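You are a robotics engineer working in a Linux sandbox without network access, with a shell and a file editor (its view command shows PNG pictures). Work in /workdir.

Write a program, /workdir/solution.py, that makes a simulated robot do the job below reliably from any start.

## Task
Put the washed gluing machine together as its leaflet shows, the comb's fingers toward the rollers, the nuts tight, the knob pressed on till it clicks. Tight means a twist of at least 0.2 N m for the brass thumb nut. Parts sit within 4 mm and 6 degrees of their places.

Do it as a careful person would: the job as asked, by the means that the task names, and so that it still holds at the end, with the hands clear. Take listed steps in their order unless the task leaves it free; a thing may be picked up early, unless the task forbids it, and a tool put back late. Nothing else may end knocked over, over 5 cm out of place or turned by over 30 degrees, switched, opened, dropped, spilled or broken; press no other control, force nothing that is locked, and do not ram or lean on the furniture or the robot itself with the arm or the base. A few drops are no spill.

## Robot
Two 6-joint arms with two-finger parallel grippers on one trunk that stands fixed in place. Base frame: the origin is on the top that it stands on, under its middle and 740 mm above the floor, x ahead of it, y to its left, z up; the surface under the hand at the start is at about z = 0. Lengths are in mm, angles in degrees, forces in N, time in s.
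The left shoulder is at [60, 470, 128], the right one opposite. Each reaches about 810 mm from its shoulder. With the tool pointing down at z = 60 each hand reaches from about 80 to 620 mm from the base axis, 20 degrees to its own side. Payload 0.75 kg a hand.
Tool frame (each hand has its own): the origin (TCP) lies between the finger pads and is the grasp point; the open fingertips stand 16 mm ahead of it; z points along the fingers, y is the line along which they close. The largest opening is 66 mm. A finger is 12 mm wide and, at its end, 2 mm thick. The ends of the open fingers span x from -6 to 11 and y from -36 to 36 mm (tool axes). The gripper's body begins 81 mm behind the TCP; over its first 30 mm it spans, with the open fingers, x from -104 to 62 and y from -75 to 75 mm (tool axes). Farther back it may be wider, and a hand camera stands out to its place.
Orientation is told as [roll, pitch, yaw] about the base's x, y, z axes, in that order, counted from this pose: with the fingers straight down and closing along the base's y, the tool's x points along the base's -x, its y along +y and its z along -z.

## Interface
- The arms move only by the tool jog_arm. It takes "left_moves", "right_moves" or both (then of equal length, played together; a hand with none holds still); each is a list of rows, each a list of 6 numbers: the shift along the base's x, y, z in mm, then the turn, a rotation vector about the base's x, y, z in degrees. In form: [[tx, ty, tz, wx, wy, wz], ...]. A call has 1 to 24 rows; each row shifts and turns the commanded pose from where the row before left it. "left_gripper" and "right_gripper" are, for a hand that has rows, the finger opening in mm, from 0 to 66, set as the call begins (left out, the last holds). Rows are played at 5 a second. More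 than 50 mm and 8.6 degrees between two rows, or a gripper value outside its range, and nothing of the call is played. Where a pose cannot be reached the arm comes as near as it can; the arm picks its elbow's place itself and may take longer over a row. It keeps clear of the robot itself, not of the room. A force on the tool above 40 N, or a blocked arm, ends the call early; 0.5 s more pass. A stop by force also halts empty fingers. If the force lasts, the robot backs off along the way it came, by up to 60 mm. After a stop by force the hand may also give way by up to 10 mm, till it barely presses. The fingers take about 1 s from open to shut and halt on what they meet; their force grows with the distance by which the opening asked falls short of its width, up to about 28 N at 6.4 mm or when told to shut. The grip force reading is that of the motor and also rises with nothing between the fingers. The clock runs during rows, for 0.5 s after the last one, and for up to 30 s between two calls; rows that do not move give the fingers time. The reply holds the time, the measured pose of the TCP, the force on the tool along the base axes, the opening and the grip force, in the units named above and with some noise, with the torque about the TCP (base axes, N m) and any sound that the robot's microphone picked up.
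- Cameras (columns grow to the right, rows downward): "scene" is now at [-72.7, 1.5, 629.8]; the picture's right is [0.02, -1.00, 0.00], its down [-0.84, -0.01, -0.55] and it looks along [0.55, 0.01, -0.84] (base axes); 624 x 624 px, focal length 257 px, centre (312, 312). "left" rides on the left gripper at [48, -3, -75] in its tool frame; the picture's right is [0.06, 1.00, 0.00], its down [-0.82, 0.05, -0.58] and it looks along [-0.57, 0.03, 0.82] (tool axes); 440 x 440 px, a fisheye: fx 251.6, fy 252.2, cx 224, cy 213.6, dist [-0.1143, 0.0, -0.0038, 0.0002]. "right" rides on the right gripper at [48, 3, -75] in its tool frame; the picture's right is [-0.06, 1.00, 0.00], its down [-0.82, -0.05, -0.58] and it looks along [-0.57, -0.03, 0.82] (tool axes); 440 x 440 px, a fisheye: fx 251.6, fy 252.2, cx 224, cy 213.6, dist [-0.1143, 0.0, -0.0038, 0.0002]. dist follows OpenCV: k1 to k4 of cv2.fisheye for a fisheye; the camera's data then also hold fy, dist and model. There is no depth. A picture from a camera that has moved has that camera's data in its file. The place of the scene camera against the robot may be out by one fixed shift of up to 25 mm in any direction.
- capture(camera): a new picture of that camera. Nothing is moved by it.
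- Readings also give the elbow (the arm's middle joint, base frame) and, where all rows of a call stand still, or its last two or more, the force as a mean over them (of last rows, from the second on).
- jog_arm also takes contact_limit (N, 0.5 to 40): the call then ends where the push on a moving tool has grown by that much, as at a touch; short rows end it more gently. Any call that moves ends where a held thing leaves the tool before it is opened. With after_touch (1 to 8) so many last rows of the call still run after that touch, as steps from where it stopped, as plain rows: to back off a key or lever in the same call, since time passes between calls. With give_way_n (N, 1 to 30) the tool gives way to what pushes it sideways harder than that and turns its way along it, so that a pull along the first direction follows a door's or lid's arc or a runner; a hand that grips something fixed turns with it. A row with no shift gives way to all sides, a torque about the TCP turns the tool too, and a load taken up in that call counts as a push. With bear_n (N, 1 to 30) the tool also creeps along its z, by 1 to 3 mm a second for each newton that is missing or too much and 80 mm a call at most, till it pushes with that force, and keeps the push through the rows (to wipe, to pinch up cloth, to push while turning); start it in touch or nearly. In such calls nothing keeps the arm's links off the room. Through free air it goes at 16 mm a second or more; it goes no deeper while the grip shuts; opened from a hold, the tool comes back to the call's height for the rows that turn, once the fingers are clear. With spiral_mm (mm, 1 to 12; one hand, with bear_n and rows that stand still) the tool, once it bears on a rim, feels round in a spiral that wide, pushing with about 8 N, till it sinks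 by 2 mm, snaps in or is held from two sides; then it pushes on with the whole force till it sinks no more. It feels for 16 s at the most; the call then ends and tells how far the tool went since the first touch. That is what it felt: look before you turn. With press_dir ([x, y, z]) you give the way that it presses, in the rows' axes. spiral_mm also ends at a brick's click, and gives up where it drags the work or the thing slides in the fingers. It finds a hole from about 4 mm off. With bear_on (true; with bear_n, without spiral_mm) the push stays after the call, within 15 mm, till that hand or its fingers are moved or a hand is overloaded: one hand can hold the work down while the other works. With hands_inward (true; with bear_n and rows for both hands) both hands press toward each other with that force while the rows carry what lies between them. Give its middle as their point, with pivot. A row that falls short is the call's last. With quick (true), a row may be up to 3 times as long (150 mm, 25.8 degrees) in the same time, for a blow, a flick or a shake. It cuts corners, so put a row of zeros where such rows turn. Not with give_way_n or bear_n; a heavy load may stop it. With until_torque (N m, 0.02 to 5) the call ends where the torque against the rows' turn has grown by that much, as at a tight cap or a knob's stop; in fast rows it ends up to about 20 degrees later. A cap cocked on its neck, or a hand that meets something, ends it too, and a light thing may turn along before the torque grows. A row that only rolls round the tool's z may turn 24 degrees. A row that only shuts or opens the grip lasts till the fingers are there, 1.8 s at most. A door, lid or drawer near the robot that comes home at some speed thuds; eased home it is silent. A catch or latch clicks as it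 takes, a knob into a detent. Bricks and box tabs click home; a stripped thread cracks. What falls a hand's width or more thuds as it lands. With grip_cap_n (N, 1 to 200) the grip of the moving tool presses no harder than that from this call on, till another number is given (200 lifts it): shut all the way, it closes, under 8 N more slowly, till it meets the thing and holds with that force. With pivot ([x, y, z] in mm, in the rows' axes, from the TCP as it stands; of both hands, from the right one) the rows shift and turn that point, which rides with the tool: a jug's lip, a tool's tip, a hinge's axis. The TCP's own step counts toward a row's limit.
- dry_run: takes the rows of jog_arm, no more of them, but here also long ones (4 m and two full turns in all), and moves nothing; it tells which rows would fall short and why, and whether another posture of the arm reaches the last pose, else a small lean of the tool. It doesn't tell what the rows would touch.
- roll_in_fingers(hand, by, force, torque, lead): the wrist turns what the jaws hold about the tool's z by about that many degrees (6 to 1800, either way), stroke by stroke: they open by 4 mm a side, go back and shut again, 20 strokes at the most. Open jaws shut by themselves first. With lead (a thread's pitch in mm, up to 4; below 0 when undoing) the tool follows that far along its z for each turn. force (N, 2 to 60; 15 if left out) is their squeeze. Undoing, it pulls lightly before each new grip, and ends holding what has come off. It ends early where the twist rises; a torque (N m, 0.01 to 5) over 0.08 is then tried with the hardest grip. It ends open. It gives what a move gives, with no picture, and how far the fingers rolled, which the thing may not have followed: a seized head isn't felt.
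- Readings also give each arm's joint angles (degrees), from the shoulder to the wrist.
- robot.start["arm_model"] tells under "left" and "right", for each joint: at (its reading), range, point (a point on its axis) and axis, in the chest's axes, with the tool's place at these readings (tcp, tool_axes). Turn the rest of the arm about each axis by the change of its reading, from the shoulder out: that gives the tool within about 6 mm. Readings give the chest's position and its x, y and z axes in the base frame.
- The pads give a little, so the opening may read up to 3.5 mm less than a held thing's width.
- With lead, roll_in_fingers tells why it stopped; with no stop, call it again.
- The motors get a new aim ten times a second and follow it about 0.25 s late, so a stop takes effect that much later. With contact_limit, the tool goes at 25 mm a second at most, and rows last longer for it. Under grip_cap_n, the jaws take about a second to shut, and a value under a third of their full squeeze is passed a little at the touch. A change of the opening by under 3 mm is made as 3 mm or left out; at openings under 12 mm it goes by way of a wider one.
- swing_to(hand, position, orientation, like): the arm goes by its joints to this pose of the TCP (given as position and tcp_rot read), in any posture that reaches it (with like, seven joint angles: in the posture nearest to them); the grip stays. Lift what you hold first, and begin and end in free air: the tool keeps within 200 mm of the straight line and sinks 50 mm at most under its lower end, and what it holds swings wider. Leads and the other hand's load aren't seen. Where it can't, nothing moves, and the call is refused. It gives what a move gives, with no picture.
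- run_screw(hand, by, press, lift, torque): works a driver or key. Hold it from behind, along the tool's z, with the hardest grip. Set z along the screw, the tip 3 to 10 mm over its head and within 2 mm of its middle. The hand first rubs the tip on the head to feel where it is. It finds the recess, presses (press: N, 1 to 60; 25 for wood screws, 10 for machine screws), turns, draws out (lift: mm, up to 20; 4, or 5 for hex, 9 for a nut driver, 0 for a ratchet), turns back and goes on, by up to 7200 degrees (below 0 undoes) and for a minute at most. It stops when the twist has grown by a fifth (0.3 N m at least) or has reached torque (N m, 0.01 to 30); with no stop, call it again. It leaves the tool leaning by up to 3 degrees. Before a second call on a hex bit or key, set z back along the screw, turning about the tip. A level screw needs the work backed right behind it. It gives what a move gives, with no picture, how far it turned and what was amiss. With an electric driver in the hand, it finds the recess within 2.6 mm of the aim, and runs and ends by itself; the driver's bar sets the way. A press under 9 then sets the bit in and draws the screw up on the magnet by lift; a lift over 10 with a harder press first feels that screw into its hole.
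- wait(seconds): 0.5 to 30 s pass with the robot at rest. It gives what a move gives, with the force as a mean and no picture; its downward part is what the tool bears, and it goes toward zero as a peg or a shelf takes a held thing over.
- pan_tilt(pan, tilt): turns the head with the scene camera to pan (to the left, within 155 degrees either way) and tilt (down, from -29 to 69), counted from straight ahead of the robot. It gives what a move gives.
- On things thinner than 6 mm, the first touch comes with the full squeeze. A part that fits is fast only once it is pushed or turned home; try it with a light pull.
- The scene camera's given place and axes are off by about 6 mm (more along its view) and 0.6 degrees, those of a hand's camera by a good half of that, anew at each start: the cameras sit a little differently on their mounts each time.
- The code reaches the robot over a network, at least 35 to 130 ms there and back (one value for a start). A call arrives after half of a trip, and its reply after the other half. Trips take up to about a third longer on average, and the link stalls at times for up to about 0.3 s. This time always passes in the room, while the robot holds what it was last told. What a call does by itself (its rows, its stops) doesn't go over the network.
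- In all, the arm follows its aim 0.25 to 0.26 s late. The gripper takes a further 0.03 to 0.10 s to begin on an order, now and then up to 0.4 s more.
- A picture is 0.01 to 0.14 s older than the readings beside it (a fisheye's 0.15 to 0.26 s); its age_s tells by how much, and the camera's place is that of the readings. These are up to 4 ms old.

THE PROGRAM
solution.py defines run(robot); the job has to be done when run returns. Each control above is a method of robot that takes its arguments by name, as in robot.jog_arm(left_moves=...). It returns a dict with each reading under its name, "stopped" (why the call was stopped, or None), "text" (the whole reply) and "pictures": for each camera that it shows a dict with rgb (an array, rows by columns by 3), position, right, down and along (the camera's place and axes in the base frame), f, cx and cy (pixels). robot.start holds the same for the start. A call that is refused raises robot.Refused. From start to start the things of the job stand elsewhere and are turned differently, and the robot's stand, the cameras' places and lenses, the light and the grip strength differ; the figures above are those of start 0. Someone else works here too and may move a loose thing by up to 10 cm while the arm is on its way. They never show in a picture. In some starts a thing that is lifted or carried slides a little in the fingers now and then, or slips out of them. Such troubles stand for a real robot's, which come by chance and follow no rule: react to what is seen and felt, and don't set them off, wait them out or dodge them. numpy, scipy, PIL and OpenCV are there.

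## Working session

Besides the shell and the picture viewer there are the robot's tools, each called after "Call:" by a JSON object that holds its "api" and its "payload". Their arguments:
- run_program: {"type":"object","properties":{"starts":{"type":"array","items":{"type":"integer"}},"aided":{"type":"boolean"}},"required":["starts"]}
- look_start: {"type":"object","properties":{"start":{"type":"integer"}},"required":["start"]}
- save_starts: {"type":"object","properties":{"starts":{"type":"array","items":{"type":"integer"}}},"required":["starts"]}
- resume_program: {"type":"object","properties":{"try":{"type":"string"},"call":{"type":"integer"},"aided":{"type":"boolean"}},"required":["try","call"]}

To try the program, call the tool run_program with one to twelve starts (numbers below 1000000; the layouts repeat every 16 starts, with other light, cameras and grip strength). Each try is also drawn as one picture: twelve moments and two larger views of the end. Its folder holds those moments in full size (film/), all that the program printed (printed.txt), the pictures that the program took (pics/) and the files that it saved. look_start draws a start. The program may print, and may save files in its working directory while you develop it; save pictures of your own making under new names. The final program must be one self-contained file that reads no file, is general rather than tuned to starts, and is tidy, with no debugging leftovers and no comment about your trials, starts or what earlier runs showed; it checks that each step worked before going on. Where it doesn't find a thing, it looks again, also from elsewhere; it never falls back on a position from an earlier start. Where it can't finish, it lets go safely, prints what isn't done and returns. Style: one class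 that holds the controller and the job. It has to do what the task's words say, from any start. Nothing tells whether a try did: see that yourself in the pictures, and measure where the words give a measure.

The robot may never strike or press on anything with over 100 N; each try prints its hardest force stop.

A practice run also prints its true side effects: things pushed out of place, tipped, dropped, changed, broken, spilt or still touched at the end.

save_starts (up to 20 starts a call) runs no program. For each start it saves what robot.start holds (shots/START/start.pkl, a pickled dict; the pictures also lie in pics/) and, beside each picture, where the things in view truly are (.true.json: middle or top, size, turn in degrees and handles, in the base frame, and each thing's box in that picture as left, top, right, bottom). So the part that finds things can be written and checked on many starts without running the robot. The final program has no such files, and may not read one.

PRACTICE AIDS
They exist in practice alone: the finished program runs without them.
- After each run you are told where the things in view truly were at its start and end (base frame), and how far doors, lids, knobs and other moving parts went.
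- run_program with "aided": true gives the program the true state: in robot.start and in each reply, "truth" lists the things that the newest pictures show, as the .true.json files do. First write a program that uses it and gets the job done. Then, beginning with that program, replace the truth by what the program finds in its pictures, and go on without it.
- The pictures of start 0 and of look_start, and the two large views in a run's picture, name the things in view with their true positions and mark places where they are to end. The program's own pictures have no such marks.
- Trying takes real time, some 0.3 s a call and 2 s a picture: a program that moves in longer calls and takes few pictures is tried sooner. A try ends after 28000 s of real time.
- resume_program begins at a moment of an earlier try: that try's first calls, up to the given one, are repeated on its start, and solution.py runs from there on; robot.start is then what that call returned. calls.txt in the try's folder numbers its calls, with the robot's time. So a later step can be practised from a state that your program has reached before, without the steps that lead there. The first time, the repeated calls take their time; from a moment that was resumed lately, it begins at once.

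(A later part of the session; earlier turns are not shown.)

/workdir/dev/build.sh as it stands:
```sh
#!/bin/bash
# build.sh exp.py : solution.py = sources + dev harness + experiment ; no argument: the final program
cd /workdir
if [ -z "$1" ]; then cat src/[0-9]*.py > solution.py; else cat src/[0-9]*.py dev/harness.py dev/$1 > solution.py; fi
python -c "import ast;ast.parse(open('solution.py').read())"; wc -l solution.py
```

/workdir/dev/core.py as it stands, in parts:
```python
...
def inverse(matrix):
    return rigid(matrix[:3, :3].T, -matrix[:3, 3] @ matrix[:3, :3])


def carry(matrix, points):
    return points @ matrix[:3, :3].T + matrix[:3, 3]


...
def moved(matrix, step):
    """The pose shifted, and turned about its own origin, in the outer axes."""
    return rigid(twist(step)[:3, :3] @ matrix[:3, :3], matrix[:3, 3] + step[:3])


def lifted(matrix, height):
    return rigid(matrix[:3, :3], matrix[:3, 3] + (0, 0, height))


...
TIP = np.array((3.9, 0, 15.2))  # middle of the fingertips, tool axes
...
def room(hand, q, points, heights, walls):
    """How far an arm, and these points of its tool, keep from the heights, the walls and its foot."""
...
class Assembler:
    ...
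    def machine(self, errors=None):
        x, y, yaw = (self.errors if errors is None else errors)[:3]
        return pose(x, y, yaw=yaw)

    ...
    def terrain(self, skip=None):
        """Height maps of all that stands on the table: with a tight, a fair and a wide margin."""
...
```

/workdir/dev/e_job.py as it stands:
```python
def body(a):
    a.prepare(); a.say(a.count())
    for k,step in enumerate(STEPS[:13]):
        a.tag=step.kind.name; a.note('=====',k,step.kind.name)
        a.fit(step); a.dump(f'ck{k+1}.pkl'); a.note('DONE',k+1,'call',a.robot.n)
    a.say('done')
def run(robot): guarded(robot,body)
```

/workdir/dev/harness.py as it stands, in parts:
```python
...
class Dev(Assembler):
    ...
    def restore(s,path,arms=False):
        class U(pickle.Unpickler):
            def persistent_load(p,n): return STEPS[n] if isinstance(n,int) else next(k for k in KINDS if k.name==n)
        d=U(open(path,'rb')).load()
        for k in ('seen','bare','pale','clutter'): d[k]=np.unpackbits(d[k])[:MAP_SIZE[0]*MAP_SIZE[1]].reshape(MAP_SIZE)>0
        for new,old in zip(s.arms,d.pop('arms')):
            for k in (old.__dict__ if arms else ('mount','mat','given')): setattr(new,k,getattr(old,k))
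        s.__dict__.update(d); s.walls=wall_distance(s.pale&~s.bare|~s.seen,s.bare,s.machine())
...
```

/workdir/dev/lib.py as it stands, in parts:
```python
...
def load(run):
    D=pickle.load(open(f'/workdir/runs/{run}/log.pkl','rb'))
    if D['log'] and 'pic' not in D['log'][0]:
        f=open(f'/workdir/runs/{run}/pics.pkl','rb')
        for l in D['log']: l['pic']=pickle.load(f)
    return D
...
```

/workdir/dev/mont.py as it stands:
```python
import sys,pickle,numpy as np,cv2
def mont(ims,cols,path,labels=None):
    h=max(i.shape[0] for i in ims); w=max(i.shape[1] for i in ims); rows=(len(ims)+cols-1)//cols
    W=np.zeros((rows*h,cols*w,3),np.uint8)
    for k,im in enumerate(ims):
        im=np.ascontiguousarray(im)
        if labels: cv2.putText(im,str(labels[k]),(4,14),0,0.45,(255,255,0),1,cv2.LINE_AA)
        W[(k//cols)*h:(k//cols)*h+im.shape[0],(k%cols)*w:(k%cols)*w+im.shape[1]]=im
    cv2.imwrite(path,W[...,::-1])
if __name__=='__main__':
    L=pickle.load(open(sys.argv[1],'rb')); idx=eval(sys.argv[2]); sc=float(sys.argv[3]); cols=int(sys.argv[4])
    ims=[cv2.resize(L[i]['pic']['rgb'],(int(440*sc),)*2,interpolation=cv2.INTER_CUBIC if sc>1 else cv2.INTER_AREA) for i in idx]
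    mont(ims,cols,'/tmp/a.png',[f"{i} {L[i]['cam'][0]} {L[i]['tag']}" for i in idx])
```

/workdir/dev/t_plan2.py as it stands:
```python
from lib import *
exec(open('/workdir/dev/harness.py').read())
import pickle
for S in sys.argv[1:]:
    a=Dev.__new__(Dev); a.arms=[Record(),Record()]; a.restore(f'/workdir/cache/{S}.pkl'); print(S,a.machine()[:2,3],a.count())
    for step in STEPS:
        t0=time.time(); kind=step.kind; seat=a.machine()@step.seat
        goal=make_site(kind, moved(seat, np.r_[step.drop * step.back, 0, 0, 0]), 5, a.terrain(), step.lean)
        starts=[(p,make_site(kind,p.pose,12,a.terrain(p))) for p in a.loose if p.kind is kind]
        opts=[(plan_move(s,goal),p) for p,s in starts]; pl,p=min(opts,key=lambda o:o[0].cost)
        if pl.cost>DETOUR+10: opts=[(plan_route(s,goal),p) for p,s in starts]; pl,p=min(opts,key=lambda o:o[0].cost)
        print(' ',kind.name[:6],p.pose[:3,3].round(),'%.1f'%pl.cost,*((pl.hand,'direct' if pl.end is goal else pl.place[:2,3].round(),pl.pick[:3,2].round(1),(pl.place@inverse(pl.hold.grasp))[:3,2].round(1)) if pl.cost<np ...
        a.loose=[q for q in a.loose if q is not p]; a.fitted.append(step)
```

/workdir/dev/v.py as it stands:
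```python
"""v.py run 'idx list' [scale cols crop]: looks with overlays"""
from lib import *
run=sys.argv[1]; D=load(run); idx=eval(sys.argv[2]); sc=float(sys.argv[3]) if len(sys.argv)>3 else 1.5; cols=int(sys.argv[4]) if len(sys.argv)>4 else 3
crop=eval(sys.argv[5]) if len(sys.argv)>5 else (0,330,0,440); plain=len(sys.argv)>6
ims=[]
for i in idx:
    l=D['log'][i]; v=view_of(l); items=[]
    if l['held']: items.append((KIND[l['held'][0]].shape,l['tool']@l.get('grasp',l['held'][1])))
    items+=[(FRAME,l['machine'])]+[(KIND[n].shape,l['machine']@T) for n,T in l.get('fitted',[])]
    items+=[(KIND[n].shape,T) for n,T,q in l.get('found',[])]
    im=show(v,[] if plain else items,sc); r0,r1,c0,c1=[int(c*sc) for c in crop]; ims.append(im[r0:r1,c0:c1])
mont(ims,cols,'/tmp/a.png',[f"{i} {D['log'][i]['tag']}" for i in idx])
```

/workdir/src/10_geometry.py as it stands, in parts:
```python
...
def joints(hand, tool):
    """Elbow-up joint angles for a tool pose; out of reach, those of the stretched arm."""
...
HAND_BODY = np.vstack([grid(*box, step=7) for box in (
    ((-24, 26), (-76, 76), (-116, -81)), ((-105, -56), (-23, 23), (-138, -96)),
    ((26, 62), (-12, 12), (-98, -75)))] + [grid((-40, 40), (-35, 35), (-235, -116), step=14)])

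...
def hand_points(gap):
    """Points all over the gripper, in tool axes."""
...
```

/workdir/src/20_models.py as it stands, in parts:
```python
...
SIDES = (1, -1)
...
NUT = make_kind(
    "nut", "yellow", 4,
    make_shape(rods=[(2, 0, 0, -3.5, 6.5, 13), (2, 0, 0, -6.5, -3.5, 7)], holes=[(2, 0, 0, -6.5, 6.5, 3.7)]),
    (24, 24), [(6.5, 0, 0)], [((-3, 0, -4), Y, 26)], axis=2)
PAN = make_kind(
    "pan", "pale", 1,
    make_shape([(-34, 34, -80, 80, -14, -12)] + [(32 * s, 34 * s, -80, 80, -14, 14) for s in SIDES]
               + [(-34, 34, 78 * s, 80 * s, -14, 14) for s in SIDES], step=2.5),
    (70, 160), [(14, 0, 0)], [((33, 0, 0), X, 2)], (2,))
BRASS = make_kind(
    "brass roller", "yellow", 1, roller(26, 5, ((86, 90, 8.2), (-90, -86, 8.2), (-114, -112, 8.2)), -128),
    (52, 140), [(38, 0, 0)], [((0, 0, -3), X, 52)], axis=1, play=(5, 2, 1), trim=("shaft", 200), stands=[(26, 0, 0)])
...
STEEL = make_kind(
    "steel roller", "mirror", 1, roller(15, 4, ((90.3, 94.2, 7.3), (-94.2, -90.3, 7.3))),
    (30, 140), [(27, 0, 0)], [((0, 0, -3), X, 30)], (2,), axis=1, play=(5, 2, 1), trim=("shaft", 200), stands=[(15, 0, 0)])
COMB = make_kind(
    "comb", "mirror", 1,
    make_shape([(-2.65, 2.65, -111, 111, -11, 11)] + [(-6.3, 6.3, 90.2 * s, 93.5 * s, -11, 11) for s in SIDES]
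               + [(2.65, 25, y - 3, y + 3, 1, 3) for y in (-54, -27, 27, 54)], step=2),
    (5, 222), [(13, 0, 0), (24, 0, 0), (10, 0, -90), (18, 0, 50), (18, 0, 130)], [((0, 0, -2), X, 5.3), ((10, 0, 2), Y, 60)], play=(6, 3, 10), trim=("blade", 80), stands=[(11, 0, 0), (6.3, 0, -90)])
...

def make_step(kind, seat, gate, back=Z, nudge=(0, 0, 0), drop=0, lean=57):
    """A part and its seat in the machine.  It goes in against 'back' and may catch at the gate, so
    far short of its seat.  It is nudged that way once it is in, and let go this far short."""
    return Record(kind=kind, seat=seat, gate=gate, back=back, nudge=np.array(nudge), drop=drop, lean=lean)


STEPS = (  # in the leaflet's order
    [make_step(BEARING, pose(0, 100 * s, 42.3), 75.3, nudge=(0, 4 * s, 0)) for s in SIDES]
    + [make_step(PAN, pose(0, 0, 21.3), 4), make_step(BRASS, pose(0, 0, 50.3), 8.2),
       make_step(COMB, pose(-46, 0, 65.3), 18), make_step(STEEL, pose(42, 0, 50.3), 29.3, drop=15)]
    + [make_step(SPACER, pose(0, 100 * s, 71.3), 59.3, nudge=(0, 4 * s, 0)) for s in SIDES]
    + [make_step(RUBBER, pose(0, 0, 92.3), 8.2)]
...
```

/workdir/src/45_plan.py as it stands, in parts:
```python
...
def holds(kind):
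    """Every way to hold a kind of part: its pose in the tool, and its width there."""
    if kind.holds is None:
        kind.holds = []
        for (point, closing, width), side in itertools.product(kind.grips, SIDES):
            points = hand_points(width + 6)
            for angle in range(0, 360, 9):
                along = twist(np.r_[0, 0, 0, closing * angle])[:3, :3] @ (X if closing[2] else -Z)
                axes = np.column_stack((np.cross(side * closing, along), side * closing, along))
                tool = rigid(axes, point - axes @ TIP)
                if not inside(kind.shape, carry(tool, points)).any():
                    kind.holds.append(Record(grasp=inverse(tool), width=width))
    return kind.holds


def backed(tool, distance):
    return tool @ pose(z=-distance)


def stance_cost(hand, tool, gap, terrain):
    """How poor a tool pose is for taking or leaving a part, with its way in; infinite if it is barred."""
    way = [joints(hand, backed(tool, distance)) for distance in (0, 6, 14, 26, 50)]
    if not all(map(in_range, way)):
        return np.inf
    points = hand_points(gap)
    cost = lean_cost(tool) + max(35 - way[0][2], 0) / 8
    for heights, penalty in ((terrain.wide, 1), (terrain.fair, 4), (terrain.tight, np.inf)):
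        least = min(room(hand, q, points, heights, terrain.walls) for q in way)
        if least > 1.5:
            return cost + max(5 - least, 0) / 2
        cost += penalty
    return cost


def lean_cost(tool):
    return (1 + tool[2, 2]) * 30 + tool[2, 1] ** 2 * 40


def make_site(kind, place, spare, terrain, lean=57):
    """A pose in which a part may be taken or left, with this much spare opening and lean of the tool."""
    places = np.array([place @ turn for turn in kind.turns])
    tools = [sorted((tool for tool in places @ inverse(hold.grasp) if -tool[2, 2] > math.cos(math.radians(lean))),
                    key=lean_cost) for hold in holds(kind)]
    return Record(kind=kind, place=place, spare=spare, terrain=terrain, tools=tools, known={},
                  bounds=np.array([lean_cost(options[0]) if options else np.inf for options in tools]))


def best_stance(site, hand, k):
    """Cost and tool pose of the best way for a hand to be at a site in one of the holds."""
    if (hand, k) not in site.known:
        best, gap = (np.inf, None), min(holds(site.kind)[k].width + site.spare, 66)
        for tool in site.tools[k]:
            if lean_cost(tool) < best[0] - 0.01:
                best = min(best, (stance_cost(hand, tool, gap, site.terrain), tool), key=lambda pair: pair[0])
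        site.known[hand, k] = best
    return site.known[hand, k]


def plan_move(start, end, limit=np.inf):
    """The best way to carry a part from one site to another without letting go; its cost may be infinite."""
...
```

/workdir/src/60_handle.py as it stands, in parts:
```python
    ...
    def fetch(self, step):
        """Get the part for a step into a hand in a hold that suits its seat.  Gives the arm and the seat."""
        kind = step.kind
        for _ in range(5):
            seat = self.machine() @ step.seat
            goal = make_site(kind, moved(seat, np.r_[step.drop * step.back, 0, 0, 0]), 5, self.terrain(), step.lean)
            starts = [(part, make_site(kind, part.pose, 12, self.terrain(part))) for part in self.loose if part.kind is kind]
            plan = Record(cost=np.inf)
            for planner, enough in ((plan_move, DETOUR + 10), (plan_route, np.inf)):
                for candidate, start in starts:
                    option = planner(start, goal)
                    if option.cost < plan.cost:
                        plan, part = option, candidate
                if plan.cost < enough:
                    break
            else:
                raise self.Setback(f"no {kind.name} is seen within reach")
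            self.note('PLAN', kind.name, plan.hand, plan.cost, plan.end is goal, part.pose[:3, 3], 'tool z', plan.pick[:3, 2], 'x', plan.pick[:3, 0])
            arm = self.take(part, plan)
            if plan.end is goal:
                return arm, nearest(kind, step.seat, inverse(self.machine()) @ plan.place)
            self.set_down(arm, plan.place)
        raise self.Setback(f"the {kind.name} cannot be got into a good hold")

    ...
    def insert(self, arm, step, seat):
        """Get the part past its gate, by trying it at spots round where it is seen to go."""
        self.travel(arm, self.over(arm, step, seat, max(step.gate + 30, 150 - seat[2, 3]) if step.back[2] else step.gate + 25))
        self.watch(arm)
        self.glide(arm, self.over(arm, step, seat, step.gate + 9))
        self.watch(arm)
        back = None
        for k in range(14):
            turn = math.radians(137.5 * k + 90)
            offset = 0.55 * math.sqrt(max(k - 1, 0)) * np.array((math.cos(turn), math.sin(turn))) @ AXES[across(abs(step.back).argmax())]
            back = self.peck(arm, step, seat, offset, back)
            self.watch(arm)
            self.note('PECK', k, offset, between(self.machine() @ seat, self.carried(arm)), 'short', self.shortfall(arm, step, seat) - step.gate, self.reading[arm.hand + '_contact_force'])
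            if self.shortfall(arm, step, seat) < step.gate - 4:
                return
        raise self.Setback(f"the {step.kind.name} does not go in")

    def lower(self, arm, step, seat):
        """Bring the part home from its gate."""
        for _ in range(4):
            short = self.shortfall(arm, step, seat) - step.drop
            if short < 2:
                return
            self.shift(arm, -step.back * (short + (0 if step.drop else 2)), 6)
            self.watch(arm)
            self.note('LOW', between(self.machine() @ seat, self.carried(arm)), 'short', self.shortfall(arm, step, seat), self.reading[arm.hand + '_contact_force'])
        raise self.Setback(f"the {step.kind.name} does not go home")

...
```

```bash
cd /workdir; python - <<'EOF'
p='/workdir/src/20_models.py'; s=open(p).read()
s=s.replace("[((-3, 0, -4), Y, 26)], axis=2)","[((0, 0, -3.5), Y, 26)], axis=2)")
open(p,'w').write(s)
p='/workdir/src/45_plan.py'; s=open(p).read()
s=s.replace('''        for (point, closing, width), side in itertools.product(kind.grips, SIDES):
''','''        pad = TIP - (3, 0, 0) if kind is NUT else TIP  # a nut has to turn about the tool's axis
        for (point, closing, width), side in itertools.product(kind.grips, SIDES):
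''').replace("point - axes @ TIP)","point - axes @ pad)")
s=s.replace('''    places = np.array([place @ turn for turn in kind.turns])
''','''    place = lifted(place, max(-carry(place, kind.cloud)[:, 2].min(), 0))
    places = np.array([place @ turn for turn in kind.turns])
''')
open(p,'w').write(s)
EOF
cat > dev/t_plan3.py <<'EOF'
from lib import *
exec(open('/workdir/dev/harness.py').read())
for S in sys.argv[1:]:
    a=Dev.__new__(Dev); a.arms=[Record(),Record()]; a.restore(f'/workdir/cache/{S}.pkl'); a.fitted=list(STEPS[:5]); a.loose=[p for p in a.loose if p.kind not in (BRASS,COMB,PAN)]
    p=next(p for p in a.loose if p.kind is STEEL); st=make_site(STEEL,p.pose,12,a.terrain(p)); print(min(best_stance(st,'left',k)[0] for k in range(len(holds(STEEL)))))
    for drop in (10,15,18,21,24):
        g=make_site(STEEL,lifted(a.machine()@STEPS[5].seat,drop),5,a.terrain()); pl=plan_move(st,g); print(drop,pl.cost,pl.pick[:3,2] if pl.cost<1e3 else '')
EOF
cd dev; python t_plan3.py 19 22
```

```text
0.0011156458904465483
10 inf 
15 inf 
18 22.21530233451982 [ 0.13 -0.44 -0.89]
21 20.715302334519865 [ 0.13 -0.44 -0.89]
24 6.986175095776658 [-0.09  0.29 -0.95]
0.0007130298671996025
10 inf 
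15 inf 
18 18.132754529010676 [-0.04  0.30 -0.95]
21 6.040461181494119 [-0.02  0.15 -0.99]
24 4.540461181494204 [-0.02  0.15 -0.99]
```

```bash
cd /workdir; python - <<'EOF'
p='/workdir/src/20_models.py'; s=open(p).read()
s=s.replace("drop=15)","drop=11)")
open(p,'w').write(s)
p='/workdir/src/60_handle.py'; s=open(p).read()
s=s.replace("moved(seat, np.r_[step.drop * step.back, 0, 0, 0])","lifted(seat, 2.6 * step.drop)")
s=s.replace("if short < 2:","if short < 2 + step.drop / 3:")
open(p,'w').write(s)
EOF
sed -i 's/moved(seat, np.r_\[step.drop \* step.back, 0, 0, 0\])/lifted(seat,2.6*step.drop)/' dev/t_plan2.py; dev/build.sh e_job.py
```

```text
1495 solution.py
```

Call:
{"api": "run_program", "payload": {"starts": [19,22,23,28]}}

```text
start 19: the program ran to its end; ended at 51 s after 35 calls; force stops 0; side effects: gl low0 is still touched; picture: runs/018_start19/film.png
truly, at the start (base frame, mm): 
truly, at the end (base frame, mm): 
[0 0s cpu0] complete
[35 51s cpu3] EXC Setback('the bearing does not go home') ['fit:1418', 'lower:1407']

start 22: the program ran to its end; ended at 38 s after 26 calls; force stops 1, the hardest at 46 N; side effects: gl low0 is still touched; picture: runs/018_start22/film.png
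truly, at the start (base frame, mm): 
truly, at the end (base frame, mm): 
[0 0s cpu0] complete
[26 38s cpu3] EXC Setback('the left arm stopped: stopped in row 2 (left hand): the force on the tool passed its limit at 46 N (the readings are from after the stop); the commanded pose is now the measured one') ['fit:1418', 'lower:1404', 'shift:1031', 'trace:1026', 'play:993']

start 23: the program ran to its end; ended at 50 s after 31 calls; force stops 0; side effects: gl low0 is still touched; picture: runs/018_start23/film.png
truly, at the start (base frame, mm): 
truly, at the end (base frame, mm): glue pan middle [466.0, -50.0, 14.0], turned 87.0 degrees; bronze half bearing middle [300.0, 50.0, 45.0], turned 91.0 degrees; black cap bar middle [394.0, -255.0, 6.0], turned 124.0 degrees; bronze half bearing middle [618.0, -395.0, 8.0], turned 124.0 degrees; white spacer block middle [482.0, -383.0, 21.0], turned 116.0 degrees; black cap bar middle [265.0, -548.0, 6.0], turned 160.0 degrees; brass glue roller middle [194.0, 262.0, 38.0], turned 162.0 degrees; rubber feed roller middle [262.0, 248.0, 28.0], turned 162.0 degrees; steel metering roller middle [320.0, 230.0, 27.0], turned 162.0 degrees; pick-off comb middle [387.0, 208.0, 23.0], turned -108.0 degrees; brass thumb nut middle [287.0, -302.0, 7.0], turned -17.0 degrees; brass thumb nut middle [202.0, -224.0, 7.0], turned -133.0 degrees; brass thumb nut middle [136.0, -252.0, 7.0], turned -122.0 degrees; black winding knob middle [364.0, -348.0, 31.0], turned -4.0 degrees; roller rest middle [281.0, 242.0, 9.0], turned -108.0 degrees; letter r type middle [320.0, 580.0, 12.0], turned -90.0 degrees
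[0 0s cpu0] comb:3
[31 50s cpu4] EXC Setback('the bearing does not go home') ['fit:1418', 'lower:1407']

start 28: the program ran to its end; ended at 43 s after 28 calls; force stops 0; side effects: gl low1 is still touched; picture: runs/018_start28/film.png
truly, at the start (base frame, mm): 
truly, at the end (base frame, mm): 
[0 0s cpu0] complete
[28 43s cpu4] EXC Setback('the bearing does not go home') ['fit:1418', 'lower:1407']
```

```bash
cd /workdir; for s in 19 22 23 28; do echo == $s; tail -n +2 runs/018_start$s/notes.txt | cut -c1-170; done
```

```text
== 19
[0 0s L-1] PLAN bearing right 2.77 True [ 110.34 -228.62    7.83] tool z [-0.02 -0.15 -0.99] x [-0.14 -0.98  0.15]
[3 7s L0] scan [(np.float64(1.64), array([-1.71,  1.75, -1.78, -0.20,  0.04, -0.61]))]
[3 7s L0] refit 0.74 [ 0.03  0.15 -0.75  0.04 -0.03 -0.03]
[5 9s L1] refit 0.71 [ 0.15 -0.16  0.13 -0.41  0.19  0.13]
[7 13s L1] line_up 2 [-1.05 -0.07  0.17] [-0.38  0.15 -0.15]
[8 15s L1] miss [-0.77 -2.24 -0.24  0.44 -0.46  0.32]
[9 16s L1] gap 18.3
[11 18s L2] hold 0.69 105 [-0.56 -0.07 -0.63  0.13  0.96  0.24] frame 0.78 37
[13 23s L3] hold 0.67 105 [-0.14 -0.38  0.24  0.10  0.51 -0.07] frame 0.68 514
[15 25s L4] hold 0.59 106 [ 0.22  0.32 -0.62  0.08 -0.22 -0.19] frame 0.65 447
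[20 35s L4] line_up 4 [1.11 1.29 8.72] [ 0.44 -0.36  0.34]
[22 37s L5] hold 0.63 105 [-0.32  0.29  0.24 -0.13  1.26  0.12] frame 0.67 431
[22 37s L5] PECK 0 [0.00 0.00 0.00] [ 1.98  0.52 74.49  0.64 -1.56 -0.68] short -0.26 [0.7, 5.3, 9.9]
[25 43s L5] line_up 3 [-0.41 -0.12 -0.49] [ 0.01  0.01 -0.15]
[27 44s L6] hold 0.60 103 [ 0.08  0.05 -0.20 -0.20 -0.05 -0.29] frame 0.65 393
[27 44s L6] PECK 1 [0.00 0.00 0.00] [-0.60 -0.59 60.83 -0.83  0.39  0.00] short -14.22 [3.0, 11.5, -0.6]
[29 47s L7] hold 0.41 41 [ 0.28 -0.11 -0.07  0.12  0.32 -0.02] frame 0.63 384
[29 47s L7] LOW [-0.61 -0.30  5.09  0.23 -0.09 -0.62] short 5.15 [3.7, 11.8, 3.0]
[31 48s L8] hold 0.40 40 [ 0.11 -0.23 -0.41  0.43  0.97  0.49] frame 0.60 380
[31 48s L8] LOW [-0.46  0.36  5.81  1.28 -1.31 -1.53] short 6.39 [2.8, 9.3, 5.1]
[33 50s L9] hold 0.46 38 [ 0.29 -0.04 -0.67  0.09 -0.08  0.35] frame 0.62 370
[33 50s L9] LOW [-0.22  0.26  6.32  1.83 -1.42 -2.02] short 7.03 [2.7, 5.0, 11.1]
[35 51s L10] hold 0.44 41 [ 0.04 -0.03  0.09  0.00 -0.16 -0.04] frame 0.62 368
[35 51s L10] LOW [ 0.23  0.31  6.34  2.03 -1.47 -2.07] short 7.09 [-0.9, -0.9, 15.7]
== 22
[0 0s L-1] PLAN bearing left 2.78 True [178.93  50.34   7.91] tool z [-0.15  0.02 -0.99] x [-0.98  0.14  0.16]
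[3 7s L0] scan [(np.float64(1.65), array([-1.44,  0.88, -1.23,  0.25,  0.02,  0.47]))]
[3 7s L0] refit 0.76 [ 0.16 -0.00 -0.69  0.19 -0.19 -0.02]
[5 10s L1] refit 0.72 [-0.32 -0.11 -0.03  0.03  0.32  0.00]
[6 12s L1] line_up 1 [-0.43 -0.12 -0.50] [ 0.20  0.04 -0.23]
[7 14s L1] miss [ 0.30 -0.25 -0.27  0.22 -0.11 -0.33]
[8 15s L1] gap 18.5
[10 18s L2] hold 0.75 102 [ 0.31  0.18 -1.23 -0.05 -0.16  0.28] frame 0.80 65
[12 22s L3] hold 0.81 102 [ 0.03  0.08 -0.08 -0.25 -0.02  0.04] frame 0.77 537
[14 24s L4] hold 0.81 102 [-0.05  0.01  0.05 -0.25 -0.27 -0.25] frame 0.76 482
[17 30s L4] line_up 3 [-0.64  0.14  0.01] [-0.07  0.26  0.03]
[19 31s L5] hold 0.76 96 [-0.05 -0.10 -0.04  0.11 -0.07  0.07] frame 0.77 442
[19 31s L5] PECK 0 [0.00 0.00 0.00] [ 0.37 -0.39 68.33 -0.02 -0.29  0.11] short -6.89 [0.6, -0.2, 0.8]
[21 35s L6] hold 0.00 0 [-0.00 -0.00 -0.00  0.00  0.00 -0.00] frame 0.73 284
[21 35s L6] LOW [-0.42 -0.26  5.34 -0.31 -0.59 -0.79] short 5.56 [1.3, 0.2, 16.4]
[23 36s L7] hold 0.00 0 [ 0.00  0.00 -0.00 -0.00 -0.00 -0.00] frame 0.72 286
[23 36s L7] LOW [ 0.29 -0.32  5.42 -0.60 -0.77 -0.73] short 5.74 [1.0, 2.5, 22.6]
[25 37s L8] hold 0.00 0 [ 0.00  0.00  0.00  0.00 -0.00  0.00] frame 0.73 294
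[25 37s L8] LOW [-0.10 -0.34  5.20 -0.96 -1.02 -0.93] short 5.65 [-0.8, 3.4, 34.2]
== 23
[0 0s L-1] PLAN bearing right 4.47 True [ 187.61 -414.40    7.67] tool z [-0.11 -0.10 -0.99] x [-0.72 -0.67  0.15]
[3 8s L0] scan [(np.float64(1.64), array([-0.27,  1.06, -1.93, -0.52,  0.20,  0.80]))]
[3 8s L0] refit 0.76 [ 0.13  0.06 -0.84 -0.34 -0.00 -0.15]
[5 10s L1] refit 0.71 [-0.03 -0.13  0.08  0.40  0.20 -0.03]
[7 14s L1] line_up 2 [-0.65 -0.25 -0.25] [-0.01 -0.29 -0.28]
[8 16s L1] miss [-0.17  0.03 -0.09 -0.23  0.19 -0.31]
[9 17s L1] gap 18.3
[11 20s L2] hold 0.76 105 [ 0.25 -0.13 -0.78  0.46 -0.96  0.78] frame 0.00 0
[14 30s L3] hold 0.66 107 [-0.40  0.31  0.41  0.24 -0.63 -0.28] frame 0.73 478
[16 32s L4] hold 0.64 107 [-0.09 -0.04 -0.02 -0.19 -0.02 -0.04] frame 0.74 451
[21 42s L4] line_up 4 [-0.09  1.02  1.25] [ 0.06  0.01 -0.10]
[23 44s L5] hold 0.70 101 [ 0.31  0.14 -0.40 -0.30 -0.14 -0.25] frame 0.73 409
[23 44s L5] PECK 0 [0.00 0.00 0.00] [ 0.36 -0.09 66.37 -0.80  0.18  0.69] short -8.74 [3.7, 8.9, 1.4]
[25 47s L6] hold 0.66 49 [ 0.25 -0.24 -0.29 -0.53  0.37  0.46] frame 0.70 318
[25 47s L6] LOW [-0.05 -0.10  3.39 -0.45 -0.50  0.44] short 3.61 [2.8, 9.7, 2.5]
[27 48s L7] hold 0.66 52 [ 0.03 -0.02  0.23 -0.27  0.24  0.01] frame 0.69 371
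[27 48s L7] LOW [ 0.01  0.16  3.06 -0.47 -0.84  0.51] short 3.38 [-0.7, 1.5, 5.6]
[29 49s L8] hold 0.67 52 [ 0.37 -0.35 -0.55  0.42 -0.27  0.81] frame 0.69 366
[29 49s L8] LOW [-0.25  0.47  3.20  0.22 -0.85 -0.17] short 3.47 [-0.5, 6.4, 9.5]
[31 50s L9] hold 0.52 47 [ 0.01  0.21 -0.16  0.30 -0.00 -0.27] frame 0.65 362
[31 50s L9] LOW [-0.08  0.32  2.26  0.63 -1.01  0.07] short 2.65 [-1.6, 3.1, 12.9]
== 28
[0 0s L-1] PLAN bearing right 2.78 True [  42.50 -243.52    7.82] tool z [-0.08  0.14 -0.99] x [-0.52  0.84  0.16]
[3 8s L0] scan [(np.float64(1.69), array([-0.03, -0.84, -2.46, -0.68, -0.20, -0.57]))]
[3 8s L0] refit 0.84 [ 0.18 -0.26 -1.31 -0.66 -0.61  0.11]
[5 11s L1] refit 0.76 [-0.07 -0.09  0.77  0.56 -0.18  0.05]
[7 15s L1] line_up 2 [-0.71 -0.04 -0.88] [-0.02 -0.38  0.49]
[8 16s L1] miss [0.52 1.15 0.48 0.22 0.35 0.46]
[9 18s L1] gap 18.6
[11 20s L2] hold 0.78 121 [-0.03 -0.34 -1.75 -0.31  0.52 -0.11] frame 0.74 188
[14 30s L3] hold 0.70 122 [-0.29  0.13  0.37  0.18  1.22  0.24] frame 0.75 483
[16 31s L4] hold 0.68 120 [-0.19 -0.04  0.23  0.37 -0.05 -0.09] frame 0.73 484
[18 35s L4] line_up 2 [0.12 0.48 0.18] [-0.08 -0.10 -0.42]
[20 36s L5] hold 0.64 103 [ 0.10  0.05 -0.23  0.26  0.27  0.07] frame 0.73 452
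[20 36s L5] PECK 0 [0.00 0.00 0.00] [-0.68 -0.24 68.38  0.41 -0.11  0.64] short -6.82 [-0.6, 2.6, 3.1]
[22 40s L6] hold 0.61 48 [ 0.43 -0.21 -0.60 -0.03 -1.34  0.16] frame 0.72 389
[22 40s L6] LOW [-0.33  0.40  7.00  0.72  1.29  1.11] short 7.48 [0.2, 1.2, 11.8]
[24 41s L7] hold 0.62 45 [ 0.10  0.25 -0.22 -0.33 -0.42 -0.76] frame 0.69 383
[24 41s L7] LOW [-0.09  0.58  7.23  1.03  1.57  1.08] short 7.84 [-1.6, -0.3, 18.4]
[26 42s L8] hold 0.65 46 [ 0.02 -0.15 -0.16 -0.12 -0.39  0.17] frame 0.71 380
[26 42s L8] LOW [0.10 0.68 7.14 1.43 1.83 0.78] short 7.89 [-2.3, -2.6, 27.0]
[28 43s L9] hold 0.63 50 [-0.06  0.01  0.21 -0.43  0.07 -0.04] frame 0.71 377
[28 43s L9] LOW [0.05 0.69 6.99 1.14 1.75 0.80] short 7.67 [-4.4, -10.0, 37.4]
```

```bash
cd /workdir/dev; python - <<'EOF'
from lib import *
import cv2
ims=[]
for s in (22,28):
    im=cv2.imread(f'/workdir/runs/018_start{s}/film.png')[...,::-1]; print(im.shape); ims.append(im)
EOF
python v.py 018_start28 "[5,6,9]" 1.3 3 "(0,440,0,440)"
```

```text
(1000, 1280, 3)
(1000, 1280, 3)
```

View /tmp/a.png

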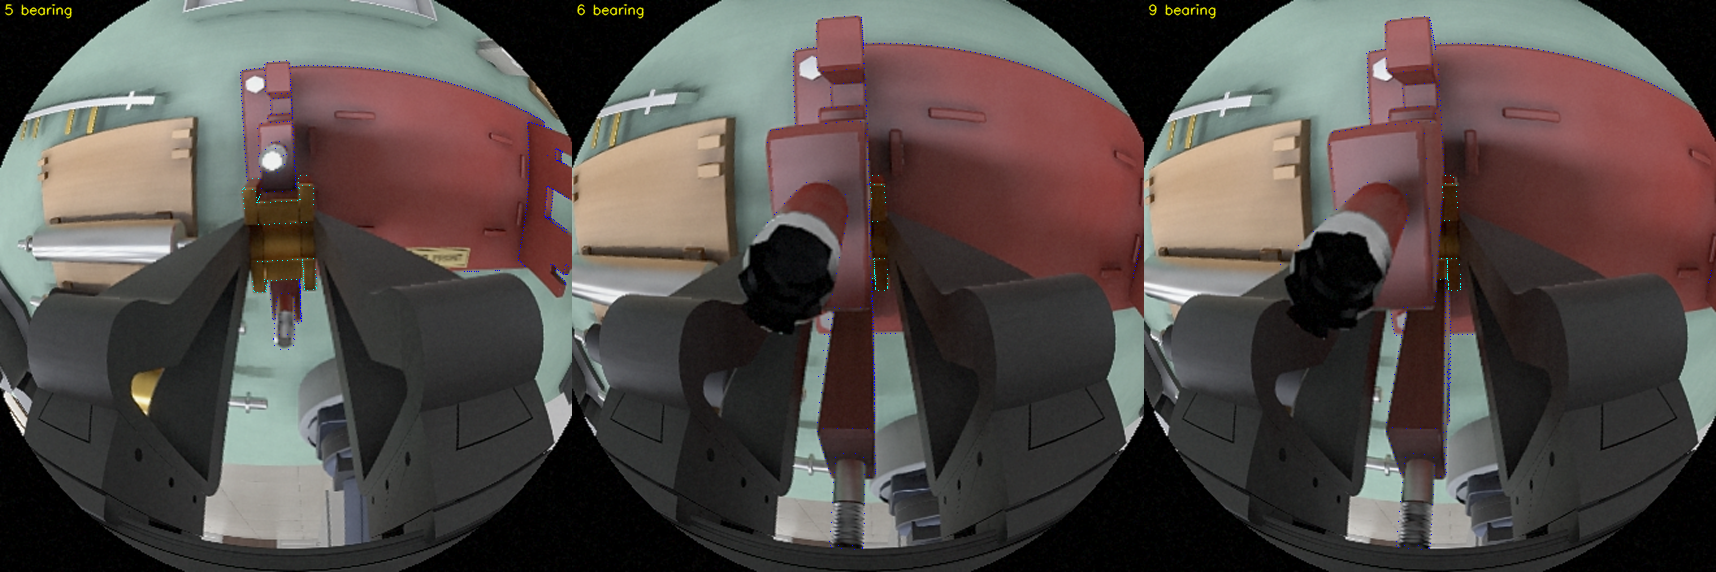

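View /workdir/runs/018_start28/film.png

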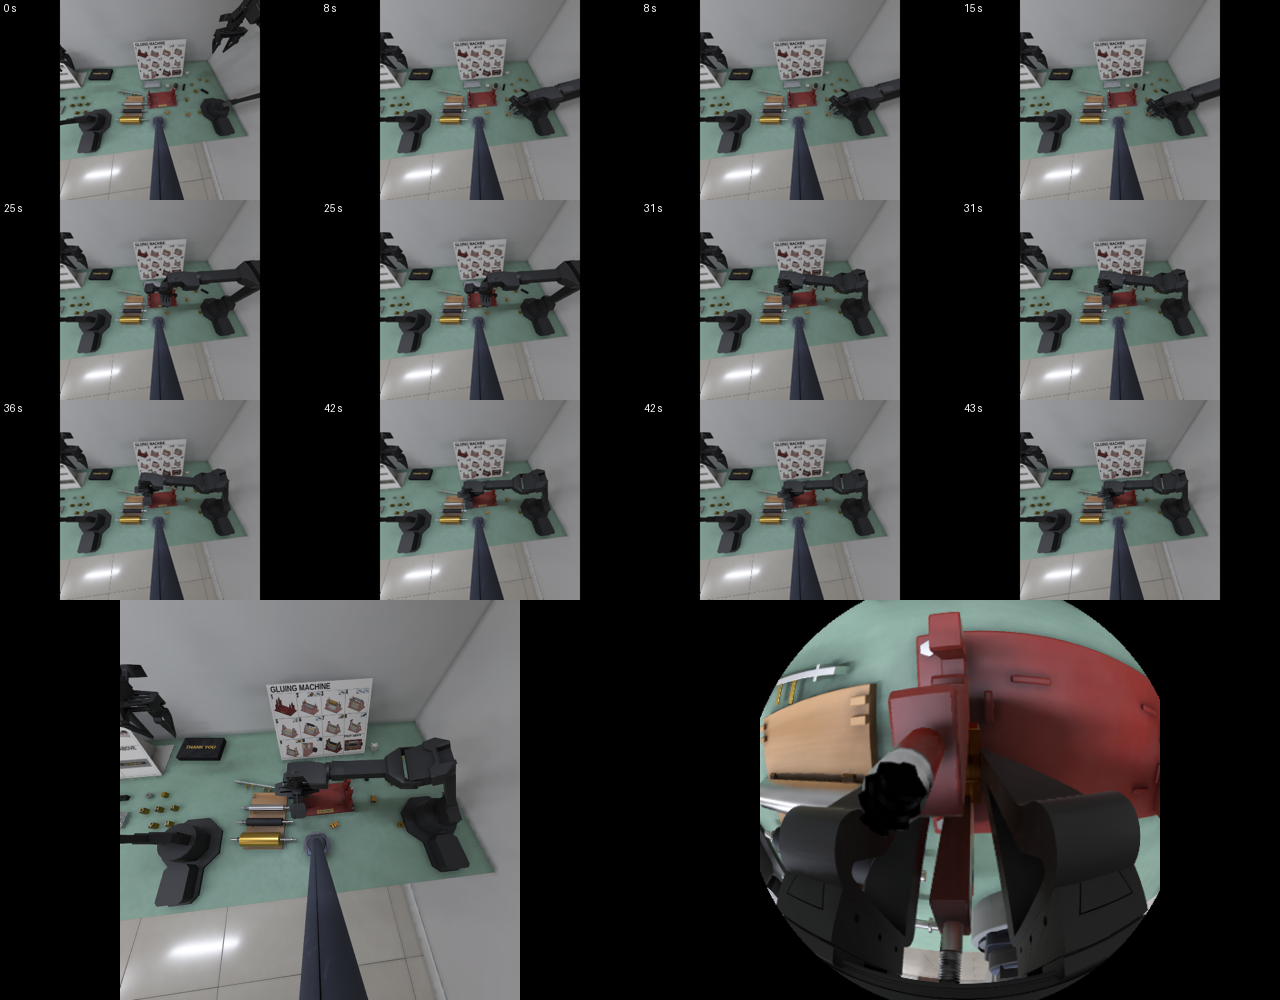

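```bash
cd /workdir/dev; python - <<'EOF'
from lib import *
for s in (19,22,23,28):
    D=load(f'018_start{s}')
    for l in D['log'][-3:]:
        P=carry(inverse(l['tool'])@l['machine'],np.array([(x,100,z) for z in (132,109.6) for x in (25,-25)]))
        print(s,l['hand'],P.round(1).tolist(),(inverse(l['machine'])@l['tool']@l['grasp'])[2,3].round(1))
    print(D['mounts'][0][:3,3],D['mounts'][1][:3,3])
EOF
```

```text
19 right [[39.2, -1.4, -66.6], [-10.4, -0.3, -72.4], [36.7, -1.1, -44.4], [-13.0, 0.0, -50.2]] 47.9
19 right [[39.4, -2.1, -66.5], [-10.2, -0.8, -72.5], [36.8, -1.6, -44.3], [-12.9, -0.3, -50.3]] 48.6
19 right [[39.6, -2.5, -66.4], [-10.1, -1.1, -72.5], [36.8, -1.9, -44.2], [-12.8, -0.5, -50.3]] 48.5
[ 49.02   4.03 -70.86] [ 41.32  -4.77 -72.68]
22 left [[-8.1, -0.4, -73.0], [41.3, -1.0, -65.2], [-11.6, -0.1, -50.8], [37.8, -0.7, -43.0]] 47.8
22 left [[-7.7, -0.6, -73.0], [41.7, -1.2, -65.3], [-11.1, -0.2, -50.9], [38.3, -0.8, -43.2]] 47.6
22 left [[-8.3, -1.0, -73.1], [41.2, -1.7, -65.6], [-11.6, -0.5, -50.9], [37.8, -1.2, -43.5]] 47.5
[ 53.93   2.35 -78.37] [ 53.25   0.07 -79.18]
23 right [[45.7, 0.7, -66.0], [-3.4, -0.5, -75.4], [41.5, 0.8, -44.0], [-7.6, -0.4, -53.4]] 45.2
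23 right [[46.2, 0.5, -66.5], [-2.8, -0.6, -76.2], [41.9, 0.6, -44.5], [-7.1, -0.5, -54.2]] 45.1
23 right [[46.7, 0.2, -66.9], [-2.3, -0.9, -76.7], [42.3, 0.4, -44.9], [-6.7, -0.7, -54.7]] 44.8
[ 49.82   5.59 -74.41] [ 48.61  -2.88 -74.61]
28 right [[38.7, -0.8, -66.2], [-11.0, -1.3, -72.5], [35.8, -0.5, -44.0], [-13.8, -0.9, -50.3]] 49.5
28 right [[38.8, -1.6, -66.2], [-10.8, -1.9, -72.6], [35.9, -1.0, -44.0], [-13.7, -1.4, -50.4]] 49.6
28 right [[38.8, -1.8, -66.2], [-10.8, -2.2, -72.6], [35.9, -1.2, -44.0], [-13.7, -1.6, -50.4]] 49.3
[ 48.92   5.26 -76.08] [ 48.94  -3.82 -79.52]
```

```bash
cd /workdir; python - <<'EOF'
p='/workdir/src/10_geometry.py'; s=open(p).read()
s=s.replace("((-24, 26), (-76, 76), (-116, -81))","((-24, 26), (-76, 76), (-116, -74))").replace("((26, 62), (-12, 12), (-98, -75))","((33, 63), (-14, 14), (-98, -66))")
open(p,'w').write(s)
p='/workdir/src/20_models.py'; s=open(p).read()
a=s.index('def make_step'); b=s.index('STEPS = (')
s=s[:a]+'''def make_step(kind, seat, gate, back=Z, nudge=(0, 0, 0), drop=0, room=0, lean=57):
    """A part and its seat in the machine.

    It goes in against 'back' and may catch at the gate, so far short of its seat.  Once in, it is
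    nudged by so much.  Where the hand has no room at the seat it is let go 'drop' short of it; the
    hand's pose is planned 'room' above it, leaning by no more than 'lean'.
    """
    hover = max(gate + 25, 155 - seat[2, 3]) if back[2] else gate + 20
    return Record(kind=kind, seat=seat, gate=gate, back=back, hover=hover, nudge=np.array(nudge),
                  drop=drop, room=room, lean=lean)


'''+s[b:]
s=s.replace("75.3, nudge=(0, 4 * s, 0))","75.3, nudge=(0, 4 * s, 0), drop=6, room=8)").replace("drop=11)","drop=11, room=27)")
open(p,'w').write(s)
p='/workdir/src/45_plan.py'; s=open(p).read()
a=s.index('def stance_cost'); b=s.index('def lean_cost')
s=s[:a]+'''def stance_cost(hand, tool, gap, site):
    """How poor a tool pose is for taking or leaving a part, with its way in; infinite if it is barred."""
    way = [joints(hand, backed(tool, distance)) for distance in (0, 6, 14, 26, 50)]
    gate, hover = (joints(hand, lifted(tool, height)) for height in site.heights)
    if not all(map(in_range, way + [hover])):
        return np.inf
    points, terrain = hand_points(gap), site.terrain
    cost = lean_cost(tool) + max(45 - gate[2], 0) ** 2 / 40
    for heights, penalty in ((terrain.wide, 1), (terrain.fair, 4), (terrain.tight, np.inf)):
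        least = min(room(hand, q, points, heights, terrain.walls) for q in way)
        if least > 1.5:
            return cost + max(5 - least, 0) / 2
        cost += penalty
    return cost


'''+s[b:]
s=s.replace("def make_site(kind, place, spare, terrain, lean=57):","def make_site(kind, place, spare, terrain, lean=57, heights=(0, 60)):")
s=s.replace("terrain=terrain, tools=tools, known={},","terrain=terrain, heights=heights, tools=tools, known={},")
s=s.replace("stance_cost(hand, tool, gap, site.terrain)","stance_cost(hand, tool, gap, site)")
open(p,'w').write(s)
p='/workdir/src/60_handle.py'; s=open(p).read()
s=s.replace("goal = make_site(kind, lifted(seat, 2.6 * step.drop), 5, self.terrain(), step.lean)","goal = make_site(kind, lifted(seat, step.room), 5, self.terrain(), step.lean,\n                             np.array((step.gate + 10, step.hover)) * step.back[2] - step.room)")
s=s.replace("max(step.gate + 30, 150 - seat[2, 3]) if step.back[2] else step.gate + 25","step.hover")
s=s.replace("for _ in range(4):\n            short","for _ in range(3):\n            short")
open(p,'w').write(s)
p='/workdir/dev/t_plan2.py'; s=open(p).read()
s=s.replace("lifted(seat,2.6*step.drop), 5, a.terrain(), step.lean)","lifted(seat,step.room), 5, a.terrain(), step.lean,np.array((step.gate + 10, step.hover)) * step.back[2] - step.room)")
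open(p,'w').write(s)
EOF
dev/build.sh e_job.py; cd dev; python t_plan2.py 19 28 2>&1 | sed 's/\.00//g'
```

```text
1503 solution.py
19 [297.23 -45.59] complete
  bearin [163 -55   8] 2.2 left direct [-0.10 -0.10 -1] [ 0.20  0 -1] 0.8s
  bearin [ 110 -229    8] 2.2 right direct [-0 -0.20 -1] [ 0.20  0 -1] 0.5s
  pan [471 -47  13] 0.6 right direct [ 0.10  0.10 -1] [ 0 -0.20 -1] 0.2s
  brass  [163 219  34] 0.7 left direct [ 0 -0.10 -1] [ 0 -0.20 -1] 0.2s
  comb [405 225   6] 34.0 left [  60 -210] [-0.70 -0.30 -0.70] [-0.40 -0.60 -0.70] 0.7s
  steel  [289 255  22] 4.1 left direct [-0.10  0.30 -1] [ 0 -0.30 -1] 0.4s
  spacer [ 270 -300   21] 10.9 right direct [-0.10  0.40 -0.90] [ 0.50  0 -0.90] 0.5s
  spacer [ 135 -296   21] 1.0 right direct [ 0 -0 -1] [ 0  0 -1] 0.2s
  rubber [230 239  24] 1.0 left direct [-0  0.10 -1] [ 0 -0.20 -1] 0.3s
  bearin [ 244 -364    8] 16.5 right [150   0] [ 0  0 -1] [-0 -0 -1] 5.2s
  bearin [ 186 -325    8] 7.5 right direct [-0  0 -1] [ 0 -0 -1] 0.5s
  cap ba [ 622 -342    5] 11.1 right direct [ 0.10  0.40 -0.90] [ 0.50  0 -0.90] 0.5s
  cap ba [ 377 -319    5] 0.0 right direct [-0 -0 -1] [-0 -0 -1] 0.2s
  nut [ 106 -109    6] 8.5 left direct [ 0 -0 -1] [ 0  0 -1] 1.0s
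  nut [ 257 -420    6] 19.0 right [140 -70] [-0 -0 -1] [ 0  0 -1] 4.3s
  nut [ 397 -212    6] 2.5 right direct [-0 -0 -1] [ 0  0 -1] 0.6s
  nut [ 306 -197    6] 26.3 right [140  70] [-0  0.50 -0.90] [ 0  0.50 -0.90] 2.7s
  knob [ 453 -315   27] 3.0 right direct [-0.10  0.20 -1] [-0  0.30 -1] 0.5s
28 [200.78 -50.87] complete
  bearin [  43 -244    8] 3.0 right direct [-0.10  0.10 -1] [ 0.20 -0 -1] 0.8s
  bearin [ 77 -80   8] 2.2 right direct [-0.10  0.10 -1] [-0.20  0 -1] 0.5s
  pan [358  12  14] 0.7 right direct [ 0  0.10 -1] [-0 -0.20 -1] 0.2s
  brass  [ 45 201  36] 0.1 left direct [-0 -0 -1] [ 0  0 -1] 0.2s
  comb [293 230  14] 1.2 left direct [ 0.10 -0 -1] [ 0  0 -1] 0.2s
  steel  [175 188  25] 1.6 left direct [ 0  0.20 -1] [-0 -0.20 -1] 0.3s
  spacer [ 316 -117   21] 3.8 right direct [-0 -0.10 -1] [ 0.20 -0 -1] 0.5s
  spacer [ 451 -337   21] 4.0 right direct [ 0  0.30 -1] [-0.30  0 -1] 0.3s
  rubber [114 195  23] 0.7 left direct [-0 -0.10 -1] [-0 -0.20 -1] 0.2s
  bearin [ 250 -375    8] 5.4 right direct [ 0 -0 -1] [-0 -0 -1] 0.4s
  bearin [ 175 -266    8] 2.5 right direct [-0 -0 -1] [ 0 -0 -1] 0.3s
  cap ba [ 305 -275    5] 3.3 right direct [ 0.10 -0.10 -1] [ 0.20 -0 -1] 0.4s
  cap ba [ 240 -456    5] 0.0 right direct [ 0 -0 -1] [-0 -0 -1] 0.2s
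  nut [ 327 -360    6] 19.0 right [320   0] [ 0 -0 -1] [ 0  0 -1] 4.2s
  nut [ 377 -461    6] 5.5 right direct [-0 -0 -1] [ 0  0 -1] 0.6s
  nut [ 358 -526    6] 3.5 right direct [ 0 -0 -1] [ 0  0 -1] 0.4s
  nut [  49 -347    6] 23.5 right [  80 -120] [ 0 -0.30 -1] [ 0.30 -0 -1] 1.6s
  knob [ 314 -196   30] 3.5 right direct [ 0.10  0.20 -1] [ 0  0.30 -1] 0.5s
```

Call:
{"api": "run_program", "payload": {"starts": [19,22,28]}}

```text
start 19: the program ran to its end; ended at 254 s after 151 calls; force stops 0; side effects: gl pan is still touched; picture: runs/019_start19/film.png
truly, at the start (base frame, mm): 
truly, at the end (base frame, mm): 
[0 0s cpu0] complete
[151 254s cpu12] EXC Setback('the pan does not go in') ['fit:1425', 'insert:1404']

start 22: the program ran to its end; ended at 249 s after 150 calls; force stops 0; side effects: gl pan is still touched; picture: runs/019_start22/film.png
truly, at the start (base frame, mm): 
truly, at the end (base frame, mm): 
[0 0s cpu0] complete
[150 249s cpu12] EXC Setback('the pan does not go in') ['fit:1425', 'insert:1404']

start 28: the program ran to its end; ended at 238 s after 143 calls; force stops 0; side effects: gl pan is still touched; picture: runs/019_start28/film.png
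truly, at the start (base frame, mm): 
truly, at the end (base frame, mm): 
[0 0s cpu0] complete
[143 238s cpu15] EXC Setback('the pan does not go in') ['fit:1425', 'insert:1404']
```

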